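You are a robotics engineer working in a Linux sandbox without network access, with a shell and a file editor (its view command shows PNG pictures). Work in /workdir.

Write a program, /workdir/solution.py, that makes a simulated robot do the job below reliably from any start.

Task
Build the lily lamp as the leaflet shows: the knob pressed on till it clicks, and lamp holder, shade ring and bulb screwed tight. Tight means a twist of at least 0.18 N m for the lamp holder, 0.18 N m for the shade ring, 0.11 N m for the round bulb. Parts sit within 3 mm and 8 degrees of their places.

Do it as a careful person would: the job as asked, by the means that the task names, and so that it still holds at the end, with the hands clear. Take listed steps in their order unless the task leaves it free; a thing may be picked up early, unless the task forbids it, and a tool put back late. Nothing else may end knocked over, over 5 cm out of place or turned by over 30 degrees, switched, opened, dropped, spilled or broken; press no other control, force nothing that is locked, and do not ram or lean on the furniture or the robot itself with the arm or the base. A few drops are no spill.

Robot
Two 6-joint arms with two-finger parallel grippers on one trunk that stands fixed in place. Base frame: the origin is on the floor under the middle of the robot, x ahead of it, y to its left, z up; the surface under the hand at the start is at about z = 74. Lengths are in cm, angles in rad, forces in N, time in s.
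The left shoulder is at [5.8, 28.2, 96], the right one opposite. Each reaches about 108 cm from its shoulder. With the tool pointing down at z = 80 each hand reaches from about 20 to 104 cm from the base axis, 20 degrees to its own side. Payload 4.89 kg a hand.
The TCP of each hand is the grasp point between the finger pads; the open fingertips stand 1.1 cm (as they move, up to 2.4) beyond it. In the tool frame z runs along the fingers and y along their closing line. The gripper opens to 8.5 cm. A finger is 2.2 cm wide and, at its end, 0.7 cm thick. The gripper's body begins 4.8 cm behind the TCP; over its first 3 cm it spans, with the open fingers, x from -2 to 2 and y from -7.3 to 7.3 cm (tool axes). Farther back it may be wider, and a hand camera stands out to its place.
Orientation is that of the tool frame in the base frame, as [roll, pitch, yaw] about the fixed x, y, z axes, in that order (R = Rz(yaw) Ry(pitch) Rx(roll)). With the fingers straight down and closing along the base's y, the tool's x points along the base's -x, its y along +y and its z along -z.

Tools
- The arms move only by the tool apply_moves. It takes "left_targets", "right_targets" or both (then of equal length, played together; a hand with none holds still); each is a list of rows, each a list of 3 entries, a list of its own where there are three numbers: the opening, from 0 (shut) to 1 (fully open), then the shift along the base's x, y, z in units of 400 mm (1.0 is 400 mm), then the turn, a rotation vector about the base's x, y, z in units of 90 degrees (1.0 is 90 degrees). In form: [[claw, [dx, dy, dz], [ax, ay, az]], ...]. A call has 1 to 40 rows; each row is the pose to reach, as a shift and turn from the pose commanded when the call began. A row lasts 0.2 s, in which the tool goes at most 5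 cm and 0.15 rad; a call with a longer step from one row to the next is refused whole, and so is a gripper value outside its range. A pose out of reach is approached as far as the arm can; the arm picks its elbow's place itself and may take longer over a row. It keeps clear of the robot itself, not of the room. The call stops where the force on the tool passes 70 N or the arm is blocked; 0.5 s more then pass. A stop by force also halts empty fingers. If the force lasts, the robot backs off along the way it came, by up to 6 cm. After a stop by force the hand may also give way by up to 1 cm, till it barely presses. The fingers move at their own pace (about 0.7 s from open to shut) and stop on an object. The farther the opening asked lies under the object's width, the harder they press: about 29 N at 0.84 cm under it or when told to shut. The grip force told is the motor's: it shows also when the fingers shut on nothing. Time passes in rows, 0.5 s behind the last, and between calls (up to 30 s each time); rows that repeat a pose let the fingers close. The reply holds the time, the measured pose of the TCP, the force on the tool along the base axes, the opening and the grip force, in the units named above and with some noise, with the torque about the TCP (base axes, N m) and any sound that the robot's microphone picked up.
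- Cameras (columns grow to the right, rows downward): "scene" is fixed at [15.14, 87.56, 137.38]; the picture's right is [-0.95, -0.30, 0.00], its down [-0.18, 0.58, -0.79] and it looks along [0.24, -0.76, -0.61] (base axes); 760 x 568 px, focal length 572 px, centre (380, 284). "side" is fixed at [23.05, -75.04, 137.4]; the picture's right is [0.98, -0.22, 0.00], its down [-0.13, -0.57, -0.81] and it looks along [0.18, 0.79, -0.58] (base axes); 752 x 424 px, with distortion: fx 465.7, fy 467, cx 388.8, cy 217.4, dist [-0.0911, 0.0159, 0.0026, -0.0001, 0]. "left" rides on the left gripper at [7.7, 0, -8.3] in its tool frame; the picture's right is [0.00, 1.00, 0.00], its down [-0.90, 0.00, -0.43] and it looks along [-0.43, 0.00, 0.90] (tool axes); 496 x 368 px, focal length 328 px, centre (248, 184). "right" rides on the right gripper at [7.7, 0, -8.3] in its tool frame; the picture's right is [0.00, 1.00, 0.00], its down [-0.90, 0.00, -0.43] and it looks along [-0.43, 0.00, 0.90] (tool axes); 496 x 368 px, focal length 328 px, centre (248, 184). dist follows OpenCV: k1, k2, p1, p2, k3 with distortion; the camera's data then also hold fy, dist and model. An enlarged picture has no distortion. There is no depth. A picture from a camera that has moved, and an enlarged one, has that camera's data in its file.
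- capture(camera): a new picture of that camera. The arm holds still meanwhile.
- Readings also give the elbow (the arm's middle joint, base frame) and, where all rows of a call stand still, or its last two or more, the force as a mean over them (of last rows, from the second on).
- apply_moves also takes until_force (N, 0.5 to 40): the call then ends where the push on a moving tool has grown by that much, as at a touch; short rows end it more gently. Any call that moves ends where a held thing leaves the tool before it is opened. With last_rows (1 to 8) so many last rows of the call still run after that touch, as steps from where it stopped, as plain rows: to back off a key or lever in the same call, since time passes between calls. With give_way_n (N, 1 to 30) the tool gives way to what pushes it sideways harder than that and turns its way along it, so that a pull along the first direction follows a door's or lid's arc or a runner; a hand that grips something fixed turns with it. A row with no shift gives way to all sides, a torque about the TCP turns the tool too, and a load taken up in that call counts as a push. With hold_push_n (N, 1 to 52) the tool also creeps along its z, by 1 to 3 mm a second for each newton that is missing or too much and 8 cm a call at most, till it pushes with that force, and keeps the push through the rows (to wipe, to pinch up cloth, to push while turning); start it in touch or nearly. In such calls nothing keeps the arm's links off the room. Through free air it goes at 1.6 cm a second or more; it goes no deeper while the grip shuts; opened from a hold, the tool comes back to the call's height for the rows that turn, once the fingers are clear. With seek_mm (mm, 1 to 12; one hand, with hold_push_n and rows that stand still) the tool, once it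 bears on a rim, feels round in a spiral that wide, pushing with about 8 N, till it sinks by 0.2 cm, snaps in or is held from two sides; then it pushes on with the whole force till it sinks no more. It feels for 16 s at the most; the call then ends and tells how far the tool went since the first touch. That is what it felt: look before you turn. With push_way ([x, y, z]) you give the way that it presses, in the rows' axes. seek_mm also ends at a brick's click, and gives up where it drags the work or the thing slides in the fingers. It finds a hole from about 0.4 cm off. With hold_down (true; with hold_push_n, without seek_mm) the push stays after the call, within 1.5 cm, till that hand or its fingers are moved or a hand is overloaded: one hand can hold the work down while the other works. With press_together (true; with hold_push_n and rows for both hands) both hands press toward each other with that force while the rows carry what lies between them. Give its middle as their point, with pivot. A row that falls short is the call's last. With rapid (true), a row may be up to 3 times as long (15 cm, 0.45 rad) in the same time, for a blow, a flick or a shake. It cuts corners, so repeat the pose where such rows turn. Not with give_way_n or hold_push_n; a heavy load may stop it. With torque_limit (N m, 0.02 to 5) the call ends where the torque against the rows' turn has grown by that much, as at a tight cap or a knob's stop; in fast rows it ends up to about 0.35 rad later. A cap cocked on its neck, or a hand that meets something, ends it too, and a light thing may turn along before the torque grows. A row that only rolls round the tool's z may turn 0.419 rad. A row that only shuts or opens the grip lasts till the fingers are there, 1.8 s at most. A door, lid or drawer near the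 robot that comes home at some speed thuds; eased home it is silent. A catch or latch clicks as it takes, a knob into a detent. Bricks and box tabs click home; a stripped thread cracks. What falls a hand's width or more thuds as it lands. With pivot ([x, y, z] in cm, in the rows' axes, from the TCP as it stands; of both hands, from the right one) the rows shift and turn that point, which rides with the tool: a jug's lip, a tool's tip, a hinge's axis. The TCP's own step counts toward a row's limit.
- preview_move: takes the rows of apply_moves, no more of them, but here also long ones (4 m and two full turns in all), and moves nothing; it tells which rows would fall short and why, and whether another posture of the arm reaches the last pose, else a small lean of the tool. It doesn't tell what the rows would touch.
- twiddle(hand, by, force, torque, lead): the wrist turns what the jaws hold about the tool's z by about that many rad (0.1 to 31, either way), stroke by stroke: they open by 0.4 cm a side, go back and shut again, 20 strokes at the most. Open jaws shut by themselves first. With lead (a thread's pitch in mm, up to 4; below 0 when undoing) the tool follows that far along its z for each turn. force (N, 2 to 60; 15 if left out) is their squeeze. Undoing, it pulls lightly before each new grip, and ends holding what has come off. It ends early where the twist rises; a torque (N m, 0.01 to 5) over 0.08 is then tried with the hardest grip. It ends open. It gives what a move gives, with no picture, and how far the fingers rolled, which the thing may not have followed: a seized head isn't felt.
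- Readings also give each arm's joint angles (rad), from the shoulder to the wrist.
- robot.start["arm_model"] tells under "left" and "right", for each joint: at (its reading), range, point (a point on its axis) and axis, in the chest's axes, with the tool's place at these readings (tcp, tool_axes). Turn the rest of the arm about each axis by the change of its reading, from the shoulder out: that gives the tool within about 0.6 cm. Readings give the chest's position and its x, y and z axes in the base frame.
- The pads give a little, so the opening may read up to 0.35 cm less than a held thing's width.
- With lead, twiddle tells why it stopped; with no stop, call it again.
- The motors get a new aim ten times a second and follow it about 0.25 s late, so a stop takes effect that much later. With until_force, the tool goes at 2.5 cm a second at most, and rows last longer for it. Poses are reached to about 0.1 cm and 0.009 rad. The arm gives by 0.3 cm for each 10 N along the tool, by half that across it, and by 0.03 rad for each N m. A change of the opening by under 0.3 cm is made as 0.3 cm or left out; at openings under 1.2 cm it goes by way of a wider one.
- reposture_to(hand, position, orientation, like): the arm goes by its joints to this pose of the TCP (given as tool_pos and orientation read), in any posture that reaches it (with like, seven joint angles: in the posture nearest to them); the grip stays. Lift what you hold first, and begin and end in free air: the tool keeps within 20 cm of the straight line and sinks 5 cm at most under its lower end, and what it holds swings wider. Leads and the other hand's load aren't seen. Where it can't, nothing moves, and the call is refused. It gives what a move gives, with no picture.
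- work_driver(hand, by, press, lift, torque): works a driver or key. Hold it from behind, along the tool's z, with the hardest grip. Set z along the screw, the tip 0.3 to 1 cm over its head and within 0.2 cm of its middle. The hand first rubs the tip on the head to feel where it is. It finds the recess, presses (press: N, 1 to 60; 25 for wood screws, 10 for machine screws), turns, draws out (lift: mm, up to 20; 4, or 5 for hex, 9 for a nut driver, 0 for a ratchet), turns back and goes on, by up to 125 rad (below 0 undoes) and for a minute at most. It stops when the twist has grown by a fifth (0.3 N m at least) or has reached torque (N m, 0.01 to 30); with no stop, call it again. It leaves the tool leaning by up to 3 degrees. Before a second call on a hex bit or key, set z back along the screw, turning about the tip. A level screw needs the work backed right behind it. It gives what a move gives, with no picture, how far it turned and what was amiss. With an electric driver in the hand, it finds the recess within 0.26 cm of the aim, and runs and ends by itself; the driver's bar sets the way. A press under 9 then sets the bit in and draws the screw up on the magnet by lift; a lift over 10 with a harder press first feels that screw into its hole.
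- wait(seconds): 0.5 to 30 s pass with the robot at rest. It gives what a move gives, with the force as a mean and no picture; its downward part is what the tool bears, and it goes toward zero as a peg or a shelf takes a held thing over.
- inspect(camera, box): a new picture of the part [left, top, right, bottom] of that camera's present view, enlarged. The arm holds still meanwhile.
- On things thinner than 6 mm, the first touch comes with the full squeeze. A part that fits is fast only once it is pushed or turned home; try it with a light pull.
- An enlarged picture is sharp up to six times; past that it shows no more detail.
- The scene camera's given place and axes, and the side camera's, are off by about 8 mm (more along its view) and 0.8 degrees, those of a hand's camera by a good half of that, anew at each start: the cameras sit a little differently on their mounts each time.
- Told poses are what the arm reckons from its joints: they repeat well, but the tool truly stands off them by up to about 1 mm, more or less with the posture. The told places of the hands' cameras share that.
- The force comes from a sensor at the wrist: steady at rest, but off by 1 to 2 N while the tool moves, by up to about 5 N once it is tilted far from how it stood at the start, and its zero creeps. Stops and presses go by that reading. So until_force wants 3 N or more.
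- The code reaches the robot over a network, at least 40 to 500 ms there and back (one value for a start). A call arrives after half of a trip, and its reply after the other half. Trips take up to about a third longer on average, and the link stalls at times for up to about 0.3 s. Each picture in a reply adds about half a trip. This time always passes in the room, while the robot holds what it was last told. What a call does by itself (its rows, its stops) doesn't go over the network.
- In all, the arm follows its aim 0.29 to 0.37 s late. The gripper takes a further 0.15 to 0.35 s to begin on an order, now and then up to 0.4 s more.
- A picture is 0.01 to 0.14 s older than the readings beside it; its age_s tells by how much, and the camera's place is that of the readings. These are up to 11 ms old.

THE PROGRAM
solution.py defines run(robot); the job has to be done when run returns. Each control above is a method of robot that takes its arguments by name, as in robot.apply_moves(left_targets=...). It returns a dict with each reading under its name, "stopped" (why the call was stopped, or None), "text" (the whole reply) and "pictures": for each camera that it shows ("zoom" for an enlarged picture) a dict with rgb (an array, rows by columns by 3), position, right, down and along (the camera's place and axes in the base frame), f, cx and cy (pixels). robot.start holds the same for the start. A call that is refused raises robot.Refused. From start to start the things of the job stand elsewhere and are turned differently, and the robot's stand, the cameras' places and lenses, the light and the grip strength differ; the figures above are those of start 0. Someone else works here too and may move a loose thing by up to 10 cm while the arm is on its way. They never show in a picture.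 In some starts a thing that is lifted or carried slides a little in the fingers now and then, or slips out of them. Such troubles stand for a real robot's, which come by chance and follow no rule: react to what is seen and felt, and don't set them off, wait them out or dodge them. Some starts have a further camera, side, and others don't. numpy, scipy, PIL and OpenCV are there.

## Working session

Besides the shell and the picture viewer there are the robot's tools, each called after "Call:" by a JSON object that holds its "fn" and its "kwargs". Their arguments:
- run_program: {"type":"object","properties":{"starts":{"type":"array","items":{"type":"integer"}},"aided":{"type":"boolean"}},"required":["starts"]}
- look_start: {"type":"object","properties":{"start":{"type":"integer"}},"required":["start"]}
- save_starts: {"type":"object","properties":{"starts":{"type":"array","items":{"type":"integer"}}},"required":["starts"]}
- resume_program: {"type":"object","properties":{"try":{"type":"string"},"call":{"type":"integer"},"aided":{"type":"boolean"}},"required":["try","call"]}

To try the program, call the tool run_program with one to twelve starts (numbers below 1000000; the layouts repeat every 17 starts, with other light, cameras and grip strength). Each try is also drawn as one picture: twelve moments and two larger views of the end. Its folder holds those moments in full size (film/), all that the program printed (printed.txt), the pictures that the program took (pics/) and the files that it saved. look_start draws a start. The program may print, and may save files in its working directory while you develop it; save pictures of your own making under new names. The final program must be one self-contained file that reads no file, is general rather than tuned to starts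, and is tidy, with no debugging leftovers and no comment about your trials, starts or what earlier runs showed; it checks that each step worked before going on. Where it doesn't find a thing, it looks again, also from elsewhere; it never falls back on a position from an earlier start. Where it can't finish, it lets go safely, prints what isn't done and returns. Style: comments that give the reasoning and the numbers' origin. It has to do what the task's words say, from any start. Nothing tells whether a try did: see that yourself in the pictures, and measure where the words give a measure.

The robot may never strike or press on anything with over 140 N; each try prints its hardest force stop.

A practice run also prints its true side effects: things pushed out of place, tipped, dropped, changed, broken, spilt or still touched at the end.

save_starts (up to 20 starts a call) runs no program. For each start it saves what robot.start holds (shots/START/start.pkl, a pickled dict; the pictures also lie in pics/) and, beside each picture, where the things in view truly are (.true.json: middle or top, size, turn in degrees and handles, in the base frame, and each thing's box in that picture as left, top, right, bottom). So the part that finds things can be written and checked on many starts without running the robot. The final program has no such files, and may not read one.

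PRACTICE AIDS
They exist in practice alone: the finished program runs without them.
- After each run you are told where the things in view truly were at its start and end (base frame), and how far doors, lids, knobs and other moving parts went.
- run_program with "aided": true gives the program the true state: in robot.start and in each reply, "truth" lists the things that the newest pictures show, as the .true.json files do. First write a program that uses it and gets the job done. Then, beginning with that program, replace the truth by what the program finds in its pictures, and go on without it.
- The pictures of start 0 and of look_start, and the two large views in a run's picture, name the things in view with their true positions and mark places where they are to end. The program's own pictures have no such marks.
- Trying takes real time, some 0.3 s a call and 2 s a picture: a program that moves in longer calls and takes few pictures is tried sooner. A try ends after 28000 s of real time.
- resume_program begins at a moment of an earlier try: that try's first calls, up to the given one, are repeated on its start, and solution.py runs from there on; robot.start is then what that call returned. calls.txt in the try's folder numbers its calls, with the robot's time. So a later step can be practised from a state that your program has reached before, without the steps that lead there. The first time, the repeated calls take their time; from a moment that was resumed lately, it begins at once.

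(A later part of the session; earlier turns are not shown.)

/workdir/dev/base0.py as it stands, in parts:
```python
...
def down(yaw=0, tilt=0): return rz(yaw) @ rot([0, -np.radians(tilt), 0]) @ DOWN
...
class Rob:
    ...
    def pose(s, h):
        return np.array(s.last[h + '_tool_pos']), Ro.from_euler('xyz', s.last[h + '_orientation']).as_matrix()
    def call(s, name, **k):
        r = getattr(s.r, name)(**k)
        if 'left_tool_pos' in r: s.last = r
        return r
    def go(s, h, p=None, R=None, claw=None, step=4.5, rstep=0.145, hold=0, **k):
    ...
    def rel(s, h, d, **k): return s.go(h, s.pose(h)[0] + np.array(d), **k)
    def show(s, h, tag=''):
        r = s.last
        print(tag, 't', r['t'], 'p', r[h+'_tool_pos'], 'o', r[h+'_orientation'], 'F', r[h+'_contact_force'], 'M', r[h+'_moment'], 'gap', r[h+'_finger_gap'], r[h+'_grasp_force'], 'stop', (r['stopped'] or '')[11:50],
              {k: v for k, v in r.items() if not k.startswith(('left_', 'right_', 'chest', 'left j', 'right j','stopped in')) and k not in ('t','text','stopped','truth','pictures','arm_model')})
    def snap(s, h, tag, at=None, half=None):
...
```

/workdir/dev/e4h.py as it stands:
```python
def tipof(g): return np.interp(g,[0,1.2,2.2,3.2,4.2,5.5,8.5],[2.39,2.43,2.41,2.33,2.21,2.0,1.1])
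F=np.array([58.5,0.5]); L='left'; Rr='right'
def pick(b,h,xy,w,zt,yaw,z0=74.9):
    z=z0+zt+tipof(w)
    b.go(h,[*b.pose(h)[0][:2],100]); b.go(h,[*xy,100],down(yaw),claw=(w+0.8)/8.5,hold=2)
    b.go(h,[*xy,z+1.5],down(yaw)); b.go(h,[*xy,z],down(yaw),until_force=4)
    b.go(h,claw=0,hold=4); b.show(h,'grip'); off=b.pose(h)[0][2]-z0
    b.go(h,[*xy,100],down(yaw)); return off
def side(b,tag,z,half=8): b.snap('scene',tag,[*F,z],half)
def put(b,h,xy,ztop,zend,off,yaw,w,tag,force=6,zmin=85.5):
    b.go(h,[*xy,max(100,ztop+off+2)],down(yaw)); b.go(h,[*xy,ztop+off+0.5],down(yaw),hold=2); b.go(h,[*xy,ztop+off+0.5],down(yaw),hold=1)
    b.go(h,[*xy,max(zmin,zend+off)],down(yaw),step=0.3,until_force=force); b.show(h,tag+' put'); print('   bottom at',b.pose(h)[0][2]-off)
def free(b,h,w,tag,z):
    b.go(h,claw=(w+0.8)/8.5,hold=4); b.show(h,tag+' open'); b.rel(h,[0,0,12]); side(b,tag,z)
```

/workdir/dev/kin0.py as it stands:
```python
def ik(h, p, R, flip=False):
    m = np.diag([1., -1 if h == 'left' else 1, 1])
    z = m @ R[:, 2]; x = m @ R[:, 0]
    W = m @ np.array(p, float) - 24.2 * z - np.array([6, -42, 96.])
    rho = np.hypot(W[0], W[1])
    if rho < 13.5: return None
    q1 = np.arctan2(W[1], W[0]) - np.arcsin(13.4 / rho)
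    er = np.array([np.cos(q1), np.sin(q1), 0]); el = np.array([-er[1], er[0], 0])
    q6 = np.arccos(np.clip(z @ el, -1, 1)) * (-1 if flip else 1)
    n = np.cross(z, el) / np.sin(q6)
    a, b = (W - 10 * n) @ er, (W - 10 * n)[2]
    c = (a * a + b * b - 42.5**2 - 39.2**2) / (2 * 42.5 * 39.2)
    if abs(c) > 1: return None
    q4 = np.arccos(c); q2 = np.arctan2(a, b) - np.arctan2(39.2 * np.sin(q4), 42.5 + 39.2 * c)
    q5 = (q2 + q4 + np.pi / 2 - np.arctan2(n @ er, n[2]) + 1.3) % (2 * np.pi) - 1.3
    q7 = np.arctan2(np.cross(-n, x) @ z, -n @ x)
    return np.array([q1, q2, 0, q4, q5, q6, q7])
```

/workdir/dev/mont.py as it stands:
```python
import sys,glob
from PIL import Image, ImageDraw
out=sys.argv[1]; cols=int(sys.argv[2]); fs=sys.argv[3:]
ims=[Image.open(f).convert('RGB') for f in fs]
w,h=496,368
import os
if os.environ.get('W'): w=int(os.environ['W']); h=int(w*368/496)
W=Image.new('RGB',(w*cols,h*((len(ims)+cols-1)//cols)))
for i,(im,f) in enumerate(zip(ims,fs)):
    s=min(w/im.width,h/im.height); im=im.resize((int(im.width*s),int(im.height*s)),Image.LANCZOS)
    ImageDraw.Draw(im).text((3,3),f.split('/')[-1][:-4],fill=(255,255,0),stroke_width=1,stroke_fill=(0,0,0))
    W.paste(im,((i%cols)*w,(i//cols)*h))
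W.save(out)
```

```bash
cd /workdir; d=$(ls -d runs/*|tail -1); head -14 $d/printed.txt | cut -c1-330 ; python3 dev/mont.py v/a.png 4 $d/z*.png; tail -12 $d/calls.txt
```

```text
grip t 177.7 p [49.01, 20.83, 79.31] o [3.141, -0.005, -1.57] F [0.1, -0.3, 0.7] M [0.01, 0.02, 0.01] gap 2.13 35.7 stop  {'stops so far': '1, the hardest at 90 N'}
sleeve3 put t 189.4 p [58.51, 0.49, 89.54] o [3.138, -0.004, -3.14] F [-0.1, 0.2, -0.4] M [-0.07, -0.01, 0.0] gap 2.13 35.7 stop  {'stops so far': '1, the hardest at 90 N'}
   bottom at 85.13000000000001
sleeve3 open t 191.5 p [58.51, 0.49, 89.55] o [3.138, -0.004, -3.14] F [0.1, 0.2, 0.1] M [-0.06, 0.02, 0.0] gap 3.03 0.0 stop  {'stops so far': '1, the hardest at 90 N'}
grip t 201.5 p [66.06, 13.96, 77.86] o [-3.14, 0.005, -3.14] F [0.0, 0.1, 0.2] M [-0.04, -0.01, -0.01] gap 2.61 36.0 stop  {'stops so far': '1, the hardest at 90 N'}
calyx put t 210.0 p [58.52, 0.48, 90.86] o [-3.136, 0.003, -3.122] F [-1.0, -0.8, 0.2] M [0.08, -0.12, 0.01] gap 2.61 35.2 stop  {'stops so far': '1, the hardest at 90 N'}
   bottom at 87.9
calyx open t 212.1 p [58.52, 0.49, 90.86] o [-3.136, 0.003, -3.122] F [-0.9, -0.8, 0.3] M [0.09, -0.1, 0.01] gap 3.39 0.0 stop  {'stops so far': '1, the hardest at 90 N'}
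grip t 223.0 p [45.13, 3.69, 80.53] o [3.14, 0.0, -1.564] F [0.1, 0.3, 0.2] M [-0.05, 0.03, 0.0] gap 2.67 35.9 stop  {'stops so far': '1, the hardest at 90 N'}
holder put t 231.7 p [58.61, 0.49, 95.19] o [-3.14, 0.003, -3.14] F [0.9, -1.7, -0.1] M [-0.12, -0.13, -0.01] gap 2.67 35.7 stop row 5 (left hand): the force on the too {'stops so far': '1, the hardest at 90 N'}
   bottom at 89.56
    [('lamp foot', [58.5, 0.5, 82.4], -89.0, 0), ('stem leaf', [56.8, 4.1, 81.2], 115.0, 0), ('stem leaf', [59.9, -3.3, 85.2], -70.0, 0), ('green sta', [58.5, 0.0, 88.5], -89.0, 0), ('lamp hold', [58.5, 0.5, 92.0], 112.0, 0), ('lily lamp', [87.5, 8.1, 87.3], -96.0, 0)]
twiddle t 252.2 p [58.52, 0.49, 95.07] o [3.134, -0.004, 0.0] F [-0.6, 0.2, -0.2] M [-0.09, -0.07, 0.0] gap 4.05 0.0 stop  {'stops so far': '1, the hardest at 90 N', 'fingers rolled': 6.283, 'strokes': 3}
   bottom at 89.44
117 229.0 s apply_moves
118 230.1 s apply_moves
119 231.7 s apply_moves
120 231.8 s inspect
121 232.0 s capture
122 252.2 s twiddle
123 252.3 s capture
124 281.8 s twiddle
125 281.9 s capture
126 310.8 s twiddle
127 310.9 s capture
128 311.1 s inspect
```

```bash
cd /workdir; cat >> dev/e4h.py <<'EOF'
def tr(b,*names):
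    r=b.r.capture(camera='scene')
    print('   ',[(t['name'][:9],t['centre'],t['yaw'],t['tilt']) for t in r['truth'] if any(n in t['name'] for n in names) and 'lily' not in t['name']])
def roll(b,h,by,claw,step=0.41,pre=0,**k):
    n=int(np.ceil(abs(by)/step)); z=b.pose(h)[1][:,2]; b.claw[h]=claw
    rows=[[claw,[0,0,0],[0,0,0]]]*pre+[[claw,[0,0,0],(z*by*i/n/(np.pi/2)).tolist()] for i in range(1,n+1)]
    return b.call('apply_moves',**{h+'_targets':rows},**k)
def room(b,h):
    q=b.last[h+'_joint angles'][6]*(1 if h=='right' else -1)
    return 2.9-q,-2.9-q
EOF
sed -i "s/'stopped in'))/'stopped in','stops so'))/" dev/base0.py
cat > dev/e6.py <<'EOF'
def run(robot):
    b = Rob(robot)
    for i in range(4):
        roll(b,L,room(b,L)[1],3.4/8.5); b.show(L,'back')
        b.go(L,claw=0); b.show(L,'shut')
        r=roll(b,L,room(b,L)[0],0,hold_push_n=4,torque_limit=0.1); b.show(L,'turn'); print(r['stopped'],b.last['left_joint angles'][6])
        tr(b,'foot','leaf','calyx','holder')
        if r['stopped']: break
        b.go(L,claw=3.4/8.5)
    for lim in (0.1,0.1,0.1):
        r=roll(b,L,0.6,0,step=0.03,torque_limit=lim); b.show(L,'slow'); print(r['stopped'],b.last['left_joint angles'][6])
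        b.call('wait',seconds=0.5); b.show(L,'wait')
        tr(b,'foot','leaf','calyx','holder')
EOF
cat dev/base0.py dev/kin0.py dev/e4h.py dev/e6.py > solution.py
```

```text
(no output)
```

Call:
{"fn": "resume_program", "kwargs": {"try": "runs/010_start9", "call": 128, "aided": true}}

```text
start 9: the program ran to its end; ended at 337 s after 18 calls; force stops 0; side effects: lamp holder is still touched; picture: runs/011_start9/film.png
truly, at the start (base frame, cm): lamp foot middle [59.0, 0.0, 82.4], turned -90.0 degrees; stem sleeve middle [35.4, 9.6, 75.1], turned 95.0 degrees; stem leaf middle [42.3, 35.8, 76.2], turned 24.0 degrees; stem sleeve middle [37.1, -5.1, 75.4], turned -164.0 degrees; stem leaf middle [41.0, 22.2, 76.2], turned 164.0 degrees; stem sleeve middle [46.2, -3.2, 76.3], turned -5.0 degrees; green star calyx middle [66.5, 13.0, 75.5], turned -90.0 degrees; large petal whorl middle [61.0, 31.5, 76.8], turned -90.0 degrees; medium petal whorl middle [63.0, -18.5, 77.1], turned -90.0 degrees; small petal whorl middle [45.9, -39.8, 77.3], turned 128.0 degrees; lamp holder middle [45.6, 3.2, 77.3], turned -158.0 degrees; shade ring middle [46.4, 14.5, 75.5], turned -80.0 degrees; round bulb middle [50.7, -21.0, 76.5], turned -13.0 degrees; dimmer knob middle [49.4, 20.8, 75.7], turned 21.0 degrees; red lead middle [66.7, -54.5, 74.3]; lamp work board middle [56.0, 0.0, 75.2], turned -90.0 degrees
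truly, at the end (base frame, cm): lamp foot middle [58.5, 0.5, 82.4], turned -89.0 degrees; stem sleeve middle [58.5, 0.5, 86.5], turned -15.0 degrees; stem leaf middle [56.7, 4.2, 81.2], turned 115.0 degrees; stem sleeve middle [58.5, 0.5, 82.5], turned 106.0 degrees; stem leaf middle [59.9, -3.3, 85.2], turned -70.0 degrees; stem sleeve middle [58.5, 0.5, 78.5], turned -99.0 degrees; green star calyx middle [58.5, 0.0, 88.5], turned -89.0 degrees; large petal whorl middle [60.7, 31.7, 76.8], turned -90.0 degrees; medium petal whorl middle [62.8, -18.2, 77.1], turned -90.0 degrees; small petal whorl middle [45.7, -39.3, 77.3], turned 128.0 degrees; lamp holder middle [58.5, 0.5, 91.5], turned 76.0 degrees; shade ring middle [46.0, 14.8, 75.5], turned -80.0 degrees; round bulb middle [50.4, -21.4, 76.5], turned -63.0 degrees; dimmer knob middle [55.9, -2.9, 77.9], turned 22.0 degrees; lamp work board middle [55.4, 0.6, 75.2], turned -90.0 degrees; lily lamp leaflet middle [87.5, 8.1, 87.3], turned -96.0 degrees
.62] o [3.137, 0.007, -0.702] F [1.2, 2.1, 0.5] M [-0.03, -0.07, 0.0] gap 2.67 36.0 stop  {}
turn t 329.4 p [58.51, 0.49, 94.59] o [3.138, 0.003, -1.583] F [0.4, -0.7, 0.1] M [-0.1, -0.03, -0.34] gap 2.64 35.0 stop row 4 (left hand): the torque grew by t {}
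stopped in row 4 (left hand): the torque grew by the amount asked; the commanded pose is now the measured one 2.028
    [('lamp foot', [58.5, 0.5, 82.4], -89.0, 0), ('stem leaf', [56.7, 4.2, 81.2], 115.0, 0), ('stem leaf', [59.9, -3.3, 85.2], -70.0, 0), ('green sta', [58.5, 0.0, 88.5], -89.0, 0), ('lamp hold', [58.5, 0.5, 91.5], 77.0, 0)]
slow t 330.6 p [58.51, 0.49, 94.59] o [3.138, 0.004, -1.595] F [-0.3, 0.2, -0.2] M [-0.06, -0.04, -0.39] gap 2.64 36.0 stop row 3 (left hand): the torque grew by t {}
stopped in row 3 (left hand): the torque grew by the amount asked; the commanded pose is now the measured one 2.016
wait t 331.8 p [58.51, 0.49, 94.59] o [3.138, 0.003, -1.588] F [-0.6, -0.1, -0.3] M [-0.03, -0.06, -0.25] gap 2.64 35.6 stop  {}
    [('lamp foot', [58.5, 0.5, 82.4], -89.0, 0), ('stem leaf', [56.7, 4.2, 81.2], 115.0, 0), ('stem leaf', [59.9, -3.3, 85.2], -70.0, 0), ('green sta', [58.5, 0.0, 88.5], -89.0, 0), ('lamp hold', [58.5, 0.5, 91.5], 76.0, 0)]
slow t 333.0 p [58.51, 0.49, 94.59] o [3.138, 0.003, -1.597] F [-0.3, 0.0, -0.3] M [0.0, -0.03, -0.28] gap 2.64 36.4 stop row 2 (left hand): the torque grew by t {}
stopped in row 2 (left hand): the torque grew by the amount asked; the commanded pose is now the measured one 2.012
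wait t 334.1 p [58.51, 0.49, 94.59] o [3.138, 0.003, -1.594] F [-0.1, 0.1, -0.7] M [-0.03, 0.0, -0.19] gap 2.64 36.0 stop  {}
    [('lamp foot', [58.5, 0.5, 82.4], -89.0, 0), ('stem leaf', [56.7, 4.2, 81.2], 115.0, 0), ('stem leaf', [59.9, -3.3, 85.2], -70.0, 0), ('green sta', [58.5, 0.0, 88.5], -89.0, 0), ('lamp hold', [58.5, 0.5, 91.5], 76.0, 0)]
slow t 335.3 p [58.51, 0.49, 94.59] o [3.138, 0.003, -1.602] F [0.4, 0.1, -0.3] M [-0.04, 0.07, -0.25] gap 2.64 36.4 stop row 2 (left hand): the torque grew by t {}
stopped in row 2 (left hand): the torque grew by the amount asked; the commanded pose is now the measured one 2.007
wait t 336.4 p [58.51, 0.49, 94.59] o [3.138, 0.003, -1.597] F [0.4, 0.0, -0.1] M [-0.01, 0.09, -0.19] gap 2.64 35.8 stop  {}
    [('lamp foot', [58.5, 0.5, 82.4], -89.0, 0), ('stem leaf', [56.7, 4.2, 81.2], 115.0, 0), ('stem leaf', [59.9, -3.3, 85.2], -70.0, 0), ('green sta', [58.5, 0.0, 88.5], -89.0, 0), ('lamp hold', [58.5, 0.5, 91.5], 76.0, 0)]
```

```bash
cd /workdir; d=$(ls -d runs/*|tail -1); head -12 $d/printed.txt | cut -c1-330 ; tail -1 $d/calls.txt
```

```text
back t 314.8 p [58.53, 0.47, 94.9] o [3.135, 0.009, -0.707] F [-0.4, -0.2, -0.2] M [0.0, -0.07, 0.0] gap 3.45 0.1 stop  {}
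shut t 316.1 p [58.51, 0.48, 94.92] o [3.136, 0.007, -0.707] F [2.0, 1.9, 0.4] M [0.03, 0.02, 0.01] gap 2.67 35.3 stop  {}
turn t 320.1 p [58.51, 0.47, 94.83] o [-3.14, 0.005, -0.227] F [-0.7, 0.8, 3.7] M [0.04, -0.06, 0.04] gap 2.67 35.7 stop  {}
None -2.901
    [('lamp foot', [58.5, 0.5, 82.4], -90.0, 0), ('stem leaf', [56.8, 4.1, 81.2], 115.0, 0), ('stem leaf', [59.9, -3.3, 85.2], -71.0, 0), ('green sta', [58.5, 0.0, 88.5], -89.0, 0), ('lamp hold', [58.5, 0.5, 91.5], 138.0, 0)]
back t 326.4 p [58.46, 0.47, 94.6] o [-3.14, 0.005, -0.702] F [-0.3, 0.1, 0.2] M [-0.04, -0.04, 0.0] gap 3.36 0.1 stop  {}
shut t 327.9 p [58.51, 0.52, 94.62] o [3.137, 0.007, -0.702] F [1.2, 2.1, 0.5] M [-0.03, -0.07, 0.0] gap 2.67 36.0 stop  {}
turn t 329.4 p [58.51, 0.49, 94.59] o [3.138, 0.003, -1.583] F [0.4, -0.7, 0.1] M [-0.1, -0.03, -0.34] gap 2.64 35.0 stop row 4 (left hand): the torque grew by t {}
stopped in row 4 (left hand): the torque grew by the amount asked; the commanded pose is now the measured one 2.028
    [('lamp foot', [58.5, 0.5, 82.4], -89.0, 0), ('stem leaf', [56.7, 4.2, 81.2], 115.0, 0), ('stem leaf', [59.9, -3.3, 85.2], -70.0, 0), ('green sta', [58.5, 0.0, 88.5], -89.0, 0), ('lamp hold', [58.5, 0.5, 91.5], 77.0, 0)]
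slow t 330.6 p [58.51, 0.49, 94.59] o [3.138, 0.004, -1.595] F [-0.3, 0.2, -0.2] M [-0.06, -0.04, -0.39] gap 2.64 36.0 stop row 3 (left hand): the torque grew by t {}
stopped in row 3 (left hand): the torque grew by the amount asked; the commanded pose is now the measured one 2.016
146 336.5 s capture
```

```bash
cd /workdir; cat >> dev/e4h.py <<'EOF'
def screw(b,h,w,name,goal,step=0.25,strokes=8,push=4):
    for i in range(strokes):
        if i:
            b.go(h,claw=(w+0.8)/8.5); roll(b,h,room(b,h)[1],(w+0.8)/8.5); b.go(h,claw=0)
        m0=b.last[h+'_moment'][2]
        r=roll(b,h,room(b,h)[0],0,step=step,hold_push_n=push,torque_limit=0.06); b.show(h,'turn')
        tr(b,name)
        if r['stopped']: break
    o=[]
    for k in range(25):
        roll(b,h,0.04,0); o.append((b.last[h+'_joint angles'][6],b.last[h+'_moment'][2],b.last.get('heard','')))
        if -b.last[h+'_moment'][2]>goal: break
    print(o); tr(b,'foot','leaf','calyx','whorl',name)
EOF
cat > dev/e7.py <<'EOF'
def run(robot):
    b = Rob(robot)
    roll(b,L,room(b,L)[1],3.4/8.5); b.go(L,claw=0)
    screw(b,L,2.67,'holder',0.27); free(b,L,2.67,'holder',90)
    def pk(h,xy,yaw):
        b.go(h,[*b.pose(h)[0][:2],106]); b.go(h,[*xy,106],down(yaw),claw=4.7/8.5); b.go(h,[*xy,78.5],down(yaw)); b.go(h,[*xy,77.3],down(yaw),step=0.2,until_force=3); b.show(h,'touch')
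        b.go(h,claw=0); b.show(h,'grip'); off=b.pose(h)[0][2]-74.9; b.go(h,[*xy,106],down(yaw)); return off
    off=pk(L,[60.7,31.7],30); put(b,L,F,94,89.5,off,30,4.1,'large',4); free(b,L,4.0,'large',92)
    b.go(L,[50,40,106],down(0))
    off=pk(Rr,[62.8,-18.2],30); put(b,Rr,F,94,90.5,off,0,4.1,'medium',4); free(b,Rr,4.0,'medium',92)
    off=pk(Rr,[45.7,-39.3],38); put(b,Rr,F,94,91.5,off,30,4.1,'small',4); free(b,Rr,4.0,'small',92)
    tr(b,'foot','leaf','calyx','whorl')
    psi=np.radians(-63); a=np.array([-np.cos(psi)*0.9455,-np.sin(psi)*0.9455,0.3256]); g=np.array([50.4,-21.4,76.5])+1.25*a
    R=down(-63,20); b.go(Rr,[*g[:2],108],R,claw=5.2/8.5); b.snap(Rr,'bulb'); b.go(Rr,g-R[:,2]*5,R); b.go(Rr,g-R[:,2]*1.3,R,until_force=4); b.go(Rr,claw=0); b.show(Rr,'bulb')
    b.rel(Rr,[0,0,12]); R=down(0,-51); g=np.array([42.9,-24.4,74.9+4.55]); b.go(Rr,g-R[:,2]*1.3+[0,0,8],R); b.go(Rr,g-R[:,2]*1.3+[0,0,2],R,hold=2); b.snap(Rr,'over'); b.snap('scene','over',g,6)
    b.go(Rr,g-R[:,2]*1.3-[0,0,0.3],R,step=0.2,until_force=3); b.show(Rr,'in stand'); print(b.pose(Rr)[0]+R[:,2]*1.3); b.go(Rr,claw=5.2/8.5); b.go(Rr,b.pose(Rr)[0]-R[:,2]*6); tr(b,'bulb'); b.snap('scene','stand',g,5)
    b.go(Rr,[43,-30,100],down())
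    off=pick(b,L,[46,14.8],4.11,0.35,0); put(b,L,F,94,92.5,off,60,4.1,'ring',4); side(b,'ring',94,6)
    screw(b,L,4.11,'ring',0.27,strokes=10); free(b,L,4.1,'ring',94)
    b.go(L,[50,40,108],down(0))
EOF
cat dev/base0.py dev/kin0.py dev/e4h.py dev/e7.py > solution.py
```

```text
(no output)
```

Call:
{"fn": "resume_program", "kwargs": {"try": "runs/010_start9", "call": 128, "aided": true}}

```text
start 9: the program ran to its end; ended at 505 s after 144 calls; force stops 0; side effects: none; picture: runs/012_start9/film.png
truly, at the start (base frame, cm): lamp foot middle [59.0, 0.0, 82.4], turned -90.0 degrees; stem sleeve middle [35.4, 9.6, 75.1], turned 95.0 degrees; stem leaf middle [42.3, 35.8, 76.2], turned 24.0 degrees; stem sleeve middle [37.1, -5.1, 75.4], turned -164.0 degrees; stem leaf middle [41.0, 22.2, 76.2], turned 164.0 degrees; stem sleeve middle [46.2, -3.2, 76.3], turned -5.0 degrees; green star calyx middle [66.5, 13.0, 75.5], turned -90.0 degrees; large petal whorl middle [61.0, 31.5, 76.8], turned -90.0 degrees; medium petal whorl middle [63.0, -18.5, 77.1], turned -90.0 degrees; small petal whorl middle [45.9, -39.8, 77.3], turned 128.0 degrees; lamp holder middle [45.6, 3.2, 77.3], turned -158.0 degrees; shade ring middle [46.4, 14.5, 75.5], turned -80.0 degrees; round bulb middle [50.7, -21.0, 76.5], turned -13.0 degrees; dimmer knob middle [49.4, 20.8, 75.7], turned 21.0 degrees; red lead middle [66.7, -54.5, 74.3]; lamp work board middle [56.0, 0.0, 75.2], turned -90.0 degrees
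truly, at the end (base frame, cm): lamp foot middle [58.7, -0.6, 82.4], turned -85.0 degrees; stem sleeve middle [58.7, -0.5, 86.5], turned -11.0 degrees; stem leaf middle [56.7, 2.9, 81.2], turned 120.0 degrees; stem sleeve middle [58.7, -0.6, 82.5], turned 110.0 degrees; stem leaf middle [60.4, -4.3, 85.2], turned -66.0 degrees; stem sleeve middle [58.7, -0.6, 78.5], turned -95.0 degrees; green star calyx middle [58.7, -1.1, 88.5], turned -85.0 degrees; large petal whorl middle [60.7, 31.7, 76.8], turned -90.0 degrees; medium petal whorl middle [61.9, -19.5, 77.1], turned -117.0 degrees; small petal whorl middle [50.4, -10.5, 77.3], turned 111.0 degrees; lamp holder middle [58.7, -0.6, 91.5], turned 152.0 degrees; shade ring middle [46.0, 14.8, 75.5], turned -80.0 degrees; round bulb middle [51.0, -24.3, 76.5], turned -81.0 degrees; dimmer knob middle [56.4, -4.2, 77.9], turned 26.0 degrees; lamp work board middle [55.4, 0.6, 75.2], turned -90.0 degrees; red lead middle [66.7, -54.5, 74.3]
top  {}
in stand t 428.8 p [43.9, -24.42, 80.04] o [3.138, -0.896, -3.141] F [0.1, 0.8, 0.6] M [-0.05, -0.05, 0.09] gap 0.0 28.9 stop  {}
[ 42.89  -24.42   79.222]
    [('round bul', [50.9, -24.3, 76.5], -81.0, 72)]
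NO WAY [ 57.02  -1.51 100.  ]
NO WAY [ 46.   14.8 100. ]
NO WAY [46.    14.8   78.971]
NO WAY [46.    14.8   77.471]
NO WAY [56.72 -1.65 99.81]
grip t 441.2 p [56.72, -1.65, 99.81] o [-3.051, 0.012, -0.455] F [0.1, -0.1, -0.3] M [0.01, 0.02, -0.01] gap 0.0 20.1 stop  {}
NO WAY [ 46.   14.8 100. ]
NO WAY [ 58.5    0.5  120.91]
NO WAY [ 58.5    0.5  119.41]
NO WAY [ 58.5    0.5  119.41]
NO WAY [ 58.5    0.5  117.41]
ring put t 445.9 p [56.44, -1.96, 100.21] o [-3.043, 0.009, -0.473] F [0.1, 0.3, -0.5] M [-0.06, 0.03, -0.02] gap 0.0 20.1 stop  {'left hand out of reach, approached as far as the arm can': 'row 1 (row 1: joint 6 at its end (1 is at the shoulder); short by 0.4 cm and 0.035 rad)'}
   bottom at 75.3
turn t 447.0 p [56.51, -1.91, 100.05] o [-3.04, -0.004, -0.311] F [0.2, -0.4, 0.9] M [0.02, 0.05, 0.01] gap 0.0 20.0 stop  {}
    [('shade rin', [46.0, 14.8, 75.5], -80.0, 0)]
turn t 460.0 p [56.52, -1.61, 96.44] o [-3.039, -0.003, -0.312] F [0.0, -0.5, 0.0] M [0.05, 0.0, -0.01] gap 0.0 28.8 stop  {}
    [('shade rin', [46.0, 14.8, 75.5], -80.0, 0)]
turn t 472.8 p [56.46, -1.46, 94.78] o [3.091, -0.092, 1.822] F [-2.3, -2.6, -2.0] M [-0.02, 0.09, -0.01] gap 0.0 27.3 stop row 17 (left hand): the torque grew by  {}
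    [('shade rin', [46.0, 14.8, 75.5], -80.0, 0)]
[(-0.808, -0.01, ''), (-0.85, 0.0, ''), (-0.89, 0.01, ''), (-0.93, 0.01, ''), (-0.97, 0.01, ''), (-1.009, 0.01, ''), (-1.051, 0.0, ''), (-1.087, 0.03, ''), (-1.126, 0.02, ''), (-1.169, 0.0, ''), (-1.208, 0.01, ''), (-1.253, -0.01, ''), (-1.293, 0.0, ''), (-1.328, 0.0, ''), (-1.37, 0.01, ''), (-1.41, -0.01, ''), (-1.454, -0.04, ''), (-1.492, -0.01, ''), (-1.527, -0.02, ''), (-1.569, -0.01, ''), (-1.609, -0.01, ''), (-1.651, 0.02, ''), (-1.689, 0.03, ''), (-1.728, 0.02, ''), (-1.772, 0.01, '')]
    [('lamp foot', [58.8, -0.5, 82.5], -85.0, 1), ('stem leaf', [56.8, 3.0, 81.3], 119.0, 1), ('stem leaf', [60.5, -4.3, 85.2], -67.0, 1), ('green sta', [58.9, -1.1, 88.6], -85.0, 1), ('large pet', [60.7, 31.7, 76.8], -90.0, 0), ('medium pe', [61.9, -19.5, 77.1], -117.0, 0), ('small pet', [50.4, -10.5, 77.3], 111.0, 0), ('shade rin', [46.0, 14.8, 75.5], -80.0, 0)]
ring open t 499.6 p [56.44, -1.42, 94.88] o [-3.093, -0.091, 0.824] F [-0.4, -0.6, 0.2] M [0.05, -0.03, -0.01] gap 4.92 0.1 stop  {}
```

```bash
cd /workdir; d=$(ls -d runs/*|tail -1); head -32 $d/printed.txt | cut -c1-430 ; tail -1 $d/calls.txt; python3 dev/mont.py v/a.png 5 $d/z*.png
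```

```text
turn t 325.8 p [58.49, 0.48, 94.8] o [3.141, 0.004, -0.229] F [-0.2, 0.1, 1.0] M [0.03, -0.07, 0.01] gap 2.67 35.8 stop row 24 (left hand): the torque grew by  {}
    [('lamp hold', [58.5, 0.5, 91.5], 138.0, 0)]
[(-2.939, 0.03, ''), (-2.979, 0.04, ''), (-3.019, 0.03, ''), (-3.058, 0.06, ''), (-3.06, 0.02, ''), (-3.061, 0.05, ''), (-3.06, -0.01, ''), (-3.061, -0.03, ''), (-3.06, -0.02, ''), (-3.061, 0.0, ''), (-3.061, 0.01, ''), (-3.06, -0.01, ''), (-3.061, -0.05, ''), (-3.058, 0.0, ''), (-3.06, 0.03, ''), (-3.06, -0.01, ''), (-3.056, -0.01, ''), (-3.058, 0.0, ''), (-3.056, -0.01, ''), (-3.056, -0.02, ''), (-3.06, -0.04, ''), (-3.058, 
    [('lamp foot', [58.3, -0.3, 82.8], -92.0, 4), ('stem leaf', [56.8, 3.5, 81.8], 112.0, 4), ('stem leaf', [59.3, -4.4, 85.4], -74.0, 4), ('green sta', [58.0, -1.2, 88.9], -93.0, 4), ('large pet', [60.7, 31.7, 76.8], -90.0, 0), ('medium pe', [62.8, -18.3, 77.1], -90.0, 0), ('small pet', [45.7, -39.3, 77.3], 128.0, 0), ('lamp hold', [57.9, -0.9, 92.0], 126.0, 4)]
NO WAY [57.78 -1.16 95.21]
holder open t 352.7 p [57.84, -1.01, 95.16] o [-3.075, 0.0, -0.44] F [1.1, 2.9, -0.7] M [0.01, -0.07, -0.01] gap 3.51 1.8 stop  {}
NO WAY [ 57.84  -1.01 107.16]
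NO WAY [ 57.45  -1.4  106.  ]
NO WAY [ 60.7  31.7 106. ]
NO WAY [60.7 31.7 78.5]
NO WAY [60.7 31.7 77.3]
touch t 358.8 p [57.35, -1.25, 105.72] o [-3.077, 0.003, -0.44] F [-0.2, 0.3, 0.2] M [-0.07, -0.02, 0.0] gap 4.68 0.0 stop  {'left hand out of reach, approached as far as the arm can': 'row 1 (row 1: joint 6 at its end (1 is at the shoulder); short by 1.0 cm and 0.052 rad)'}
NO WAY [ 57.35  -1.25 105.72]
grip t 360.6 p [57.35, -1.26, 105.74] o [-3.074, 0.005, -0.44] F [0.3, 0.0, 0.0] M [-0.02, 0.07, 0.0] gap 0.0 26.7 stop  {}
NO WAY [ 60.7  31.7 106. ]
NO WAY [ 58.5    0.5  126.84]
NO WAY [ 58.5    0.5  125.34]
NO WAY [ 58.5    0.5  125.34]
NO WAY [ 58.5    0.5  120.34]
large put t 365.3 p [57.09, -1.59, 106.09] o [-3.063, 0.009, -0.448] F [0.0, -0.7, 0.0] M [0.07, 0.01, 0.0] gap 0.0 27.0 stop  {'left hand out of reach, approached as far as the arm can': 'row 1 (row 1: joint 6 at its end (1 is at the shoulder); short by 0.3 cm and 0.052 rad)'}
   bottom at 75.25000000000001
NO WAY [ 57.09  -1.59 106.09]
large open t 367.6 p [57.09, -1.59, 106.08] o [-3.063, 0.009, -0.456] F [0.3, -0.6, 0.2] M [0.06, 0.06, 0.01] gap 4.77 0.0 stop  {}
NO WAY [ 57.09  -1.59 118.08]
NO WAY [ 50.  40. 106.]
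touch t 377.7 p [62.79, -18.19, 77.56] o [3.138, 0.003, -2.616] F [1.1, -0.6, 1.1] M [0.09, 0.13, 0.02] gap 4.71 0.1 stop row 6 (right hand): the force on the to {}
grip t 379.2 p [62.79, -18.19, 77.61] o [3.14, 0.003, -2.616] F [0.4, -0.6, 3.3] M [0.09, 0.15, 0.02] gap 4.08 33.6 stop  {}
medium put t 385.5 p [61.01, -10.57, 103.54] o [-3.136, -0.004, -2.834] F [0.6, -0.8, 0.2] M [0.14, 0.07, 0.01] gap 4.08 33.6 stop  {'right hand out of reach, approached as far as the arm can': 'row 1 (row 1: the arm would meet the other arm; short by 0.3 cm and 0.0 rad)'}
   bottom at 100.83000000000001
medium open t 387.7 p [61.01, -10.57, 103.54] o [-3.136, -0.004, -2.834] F [0.4, -0.9, 0.2] M [0.14, 0.05, 0.01] gap 4.8 0.0 stop  {'heard': 'thud'}
touch t 397.3 p [45.75, -39.28, 77.58] o [3.141, -0.002, -2.477] F [0.6, -0.7, 1.4] M [0.06, 0.04, 0.03] gap 4.8 0.2 stop row 6 (right hand): the force on the to {}
grip t 398.8 p [45.69, -39.31, 77.66] o [3.141, -0.002, -2.477] F [0.2, -0.5, 1.0] M [0.09, 0.04, 0.02] gap 4.08 34.5 stop  {}
272 505.1 s apply_moves
```

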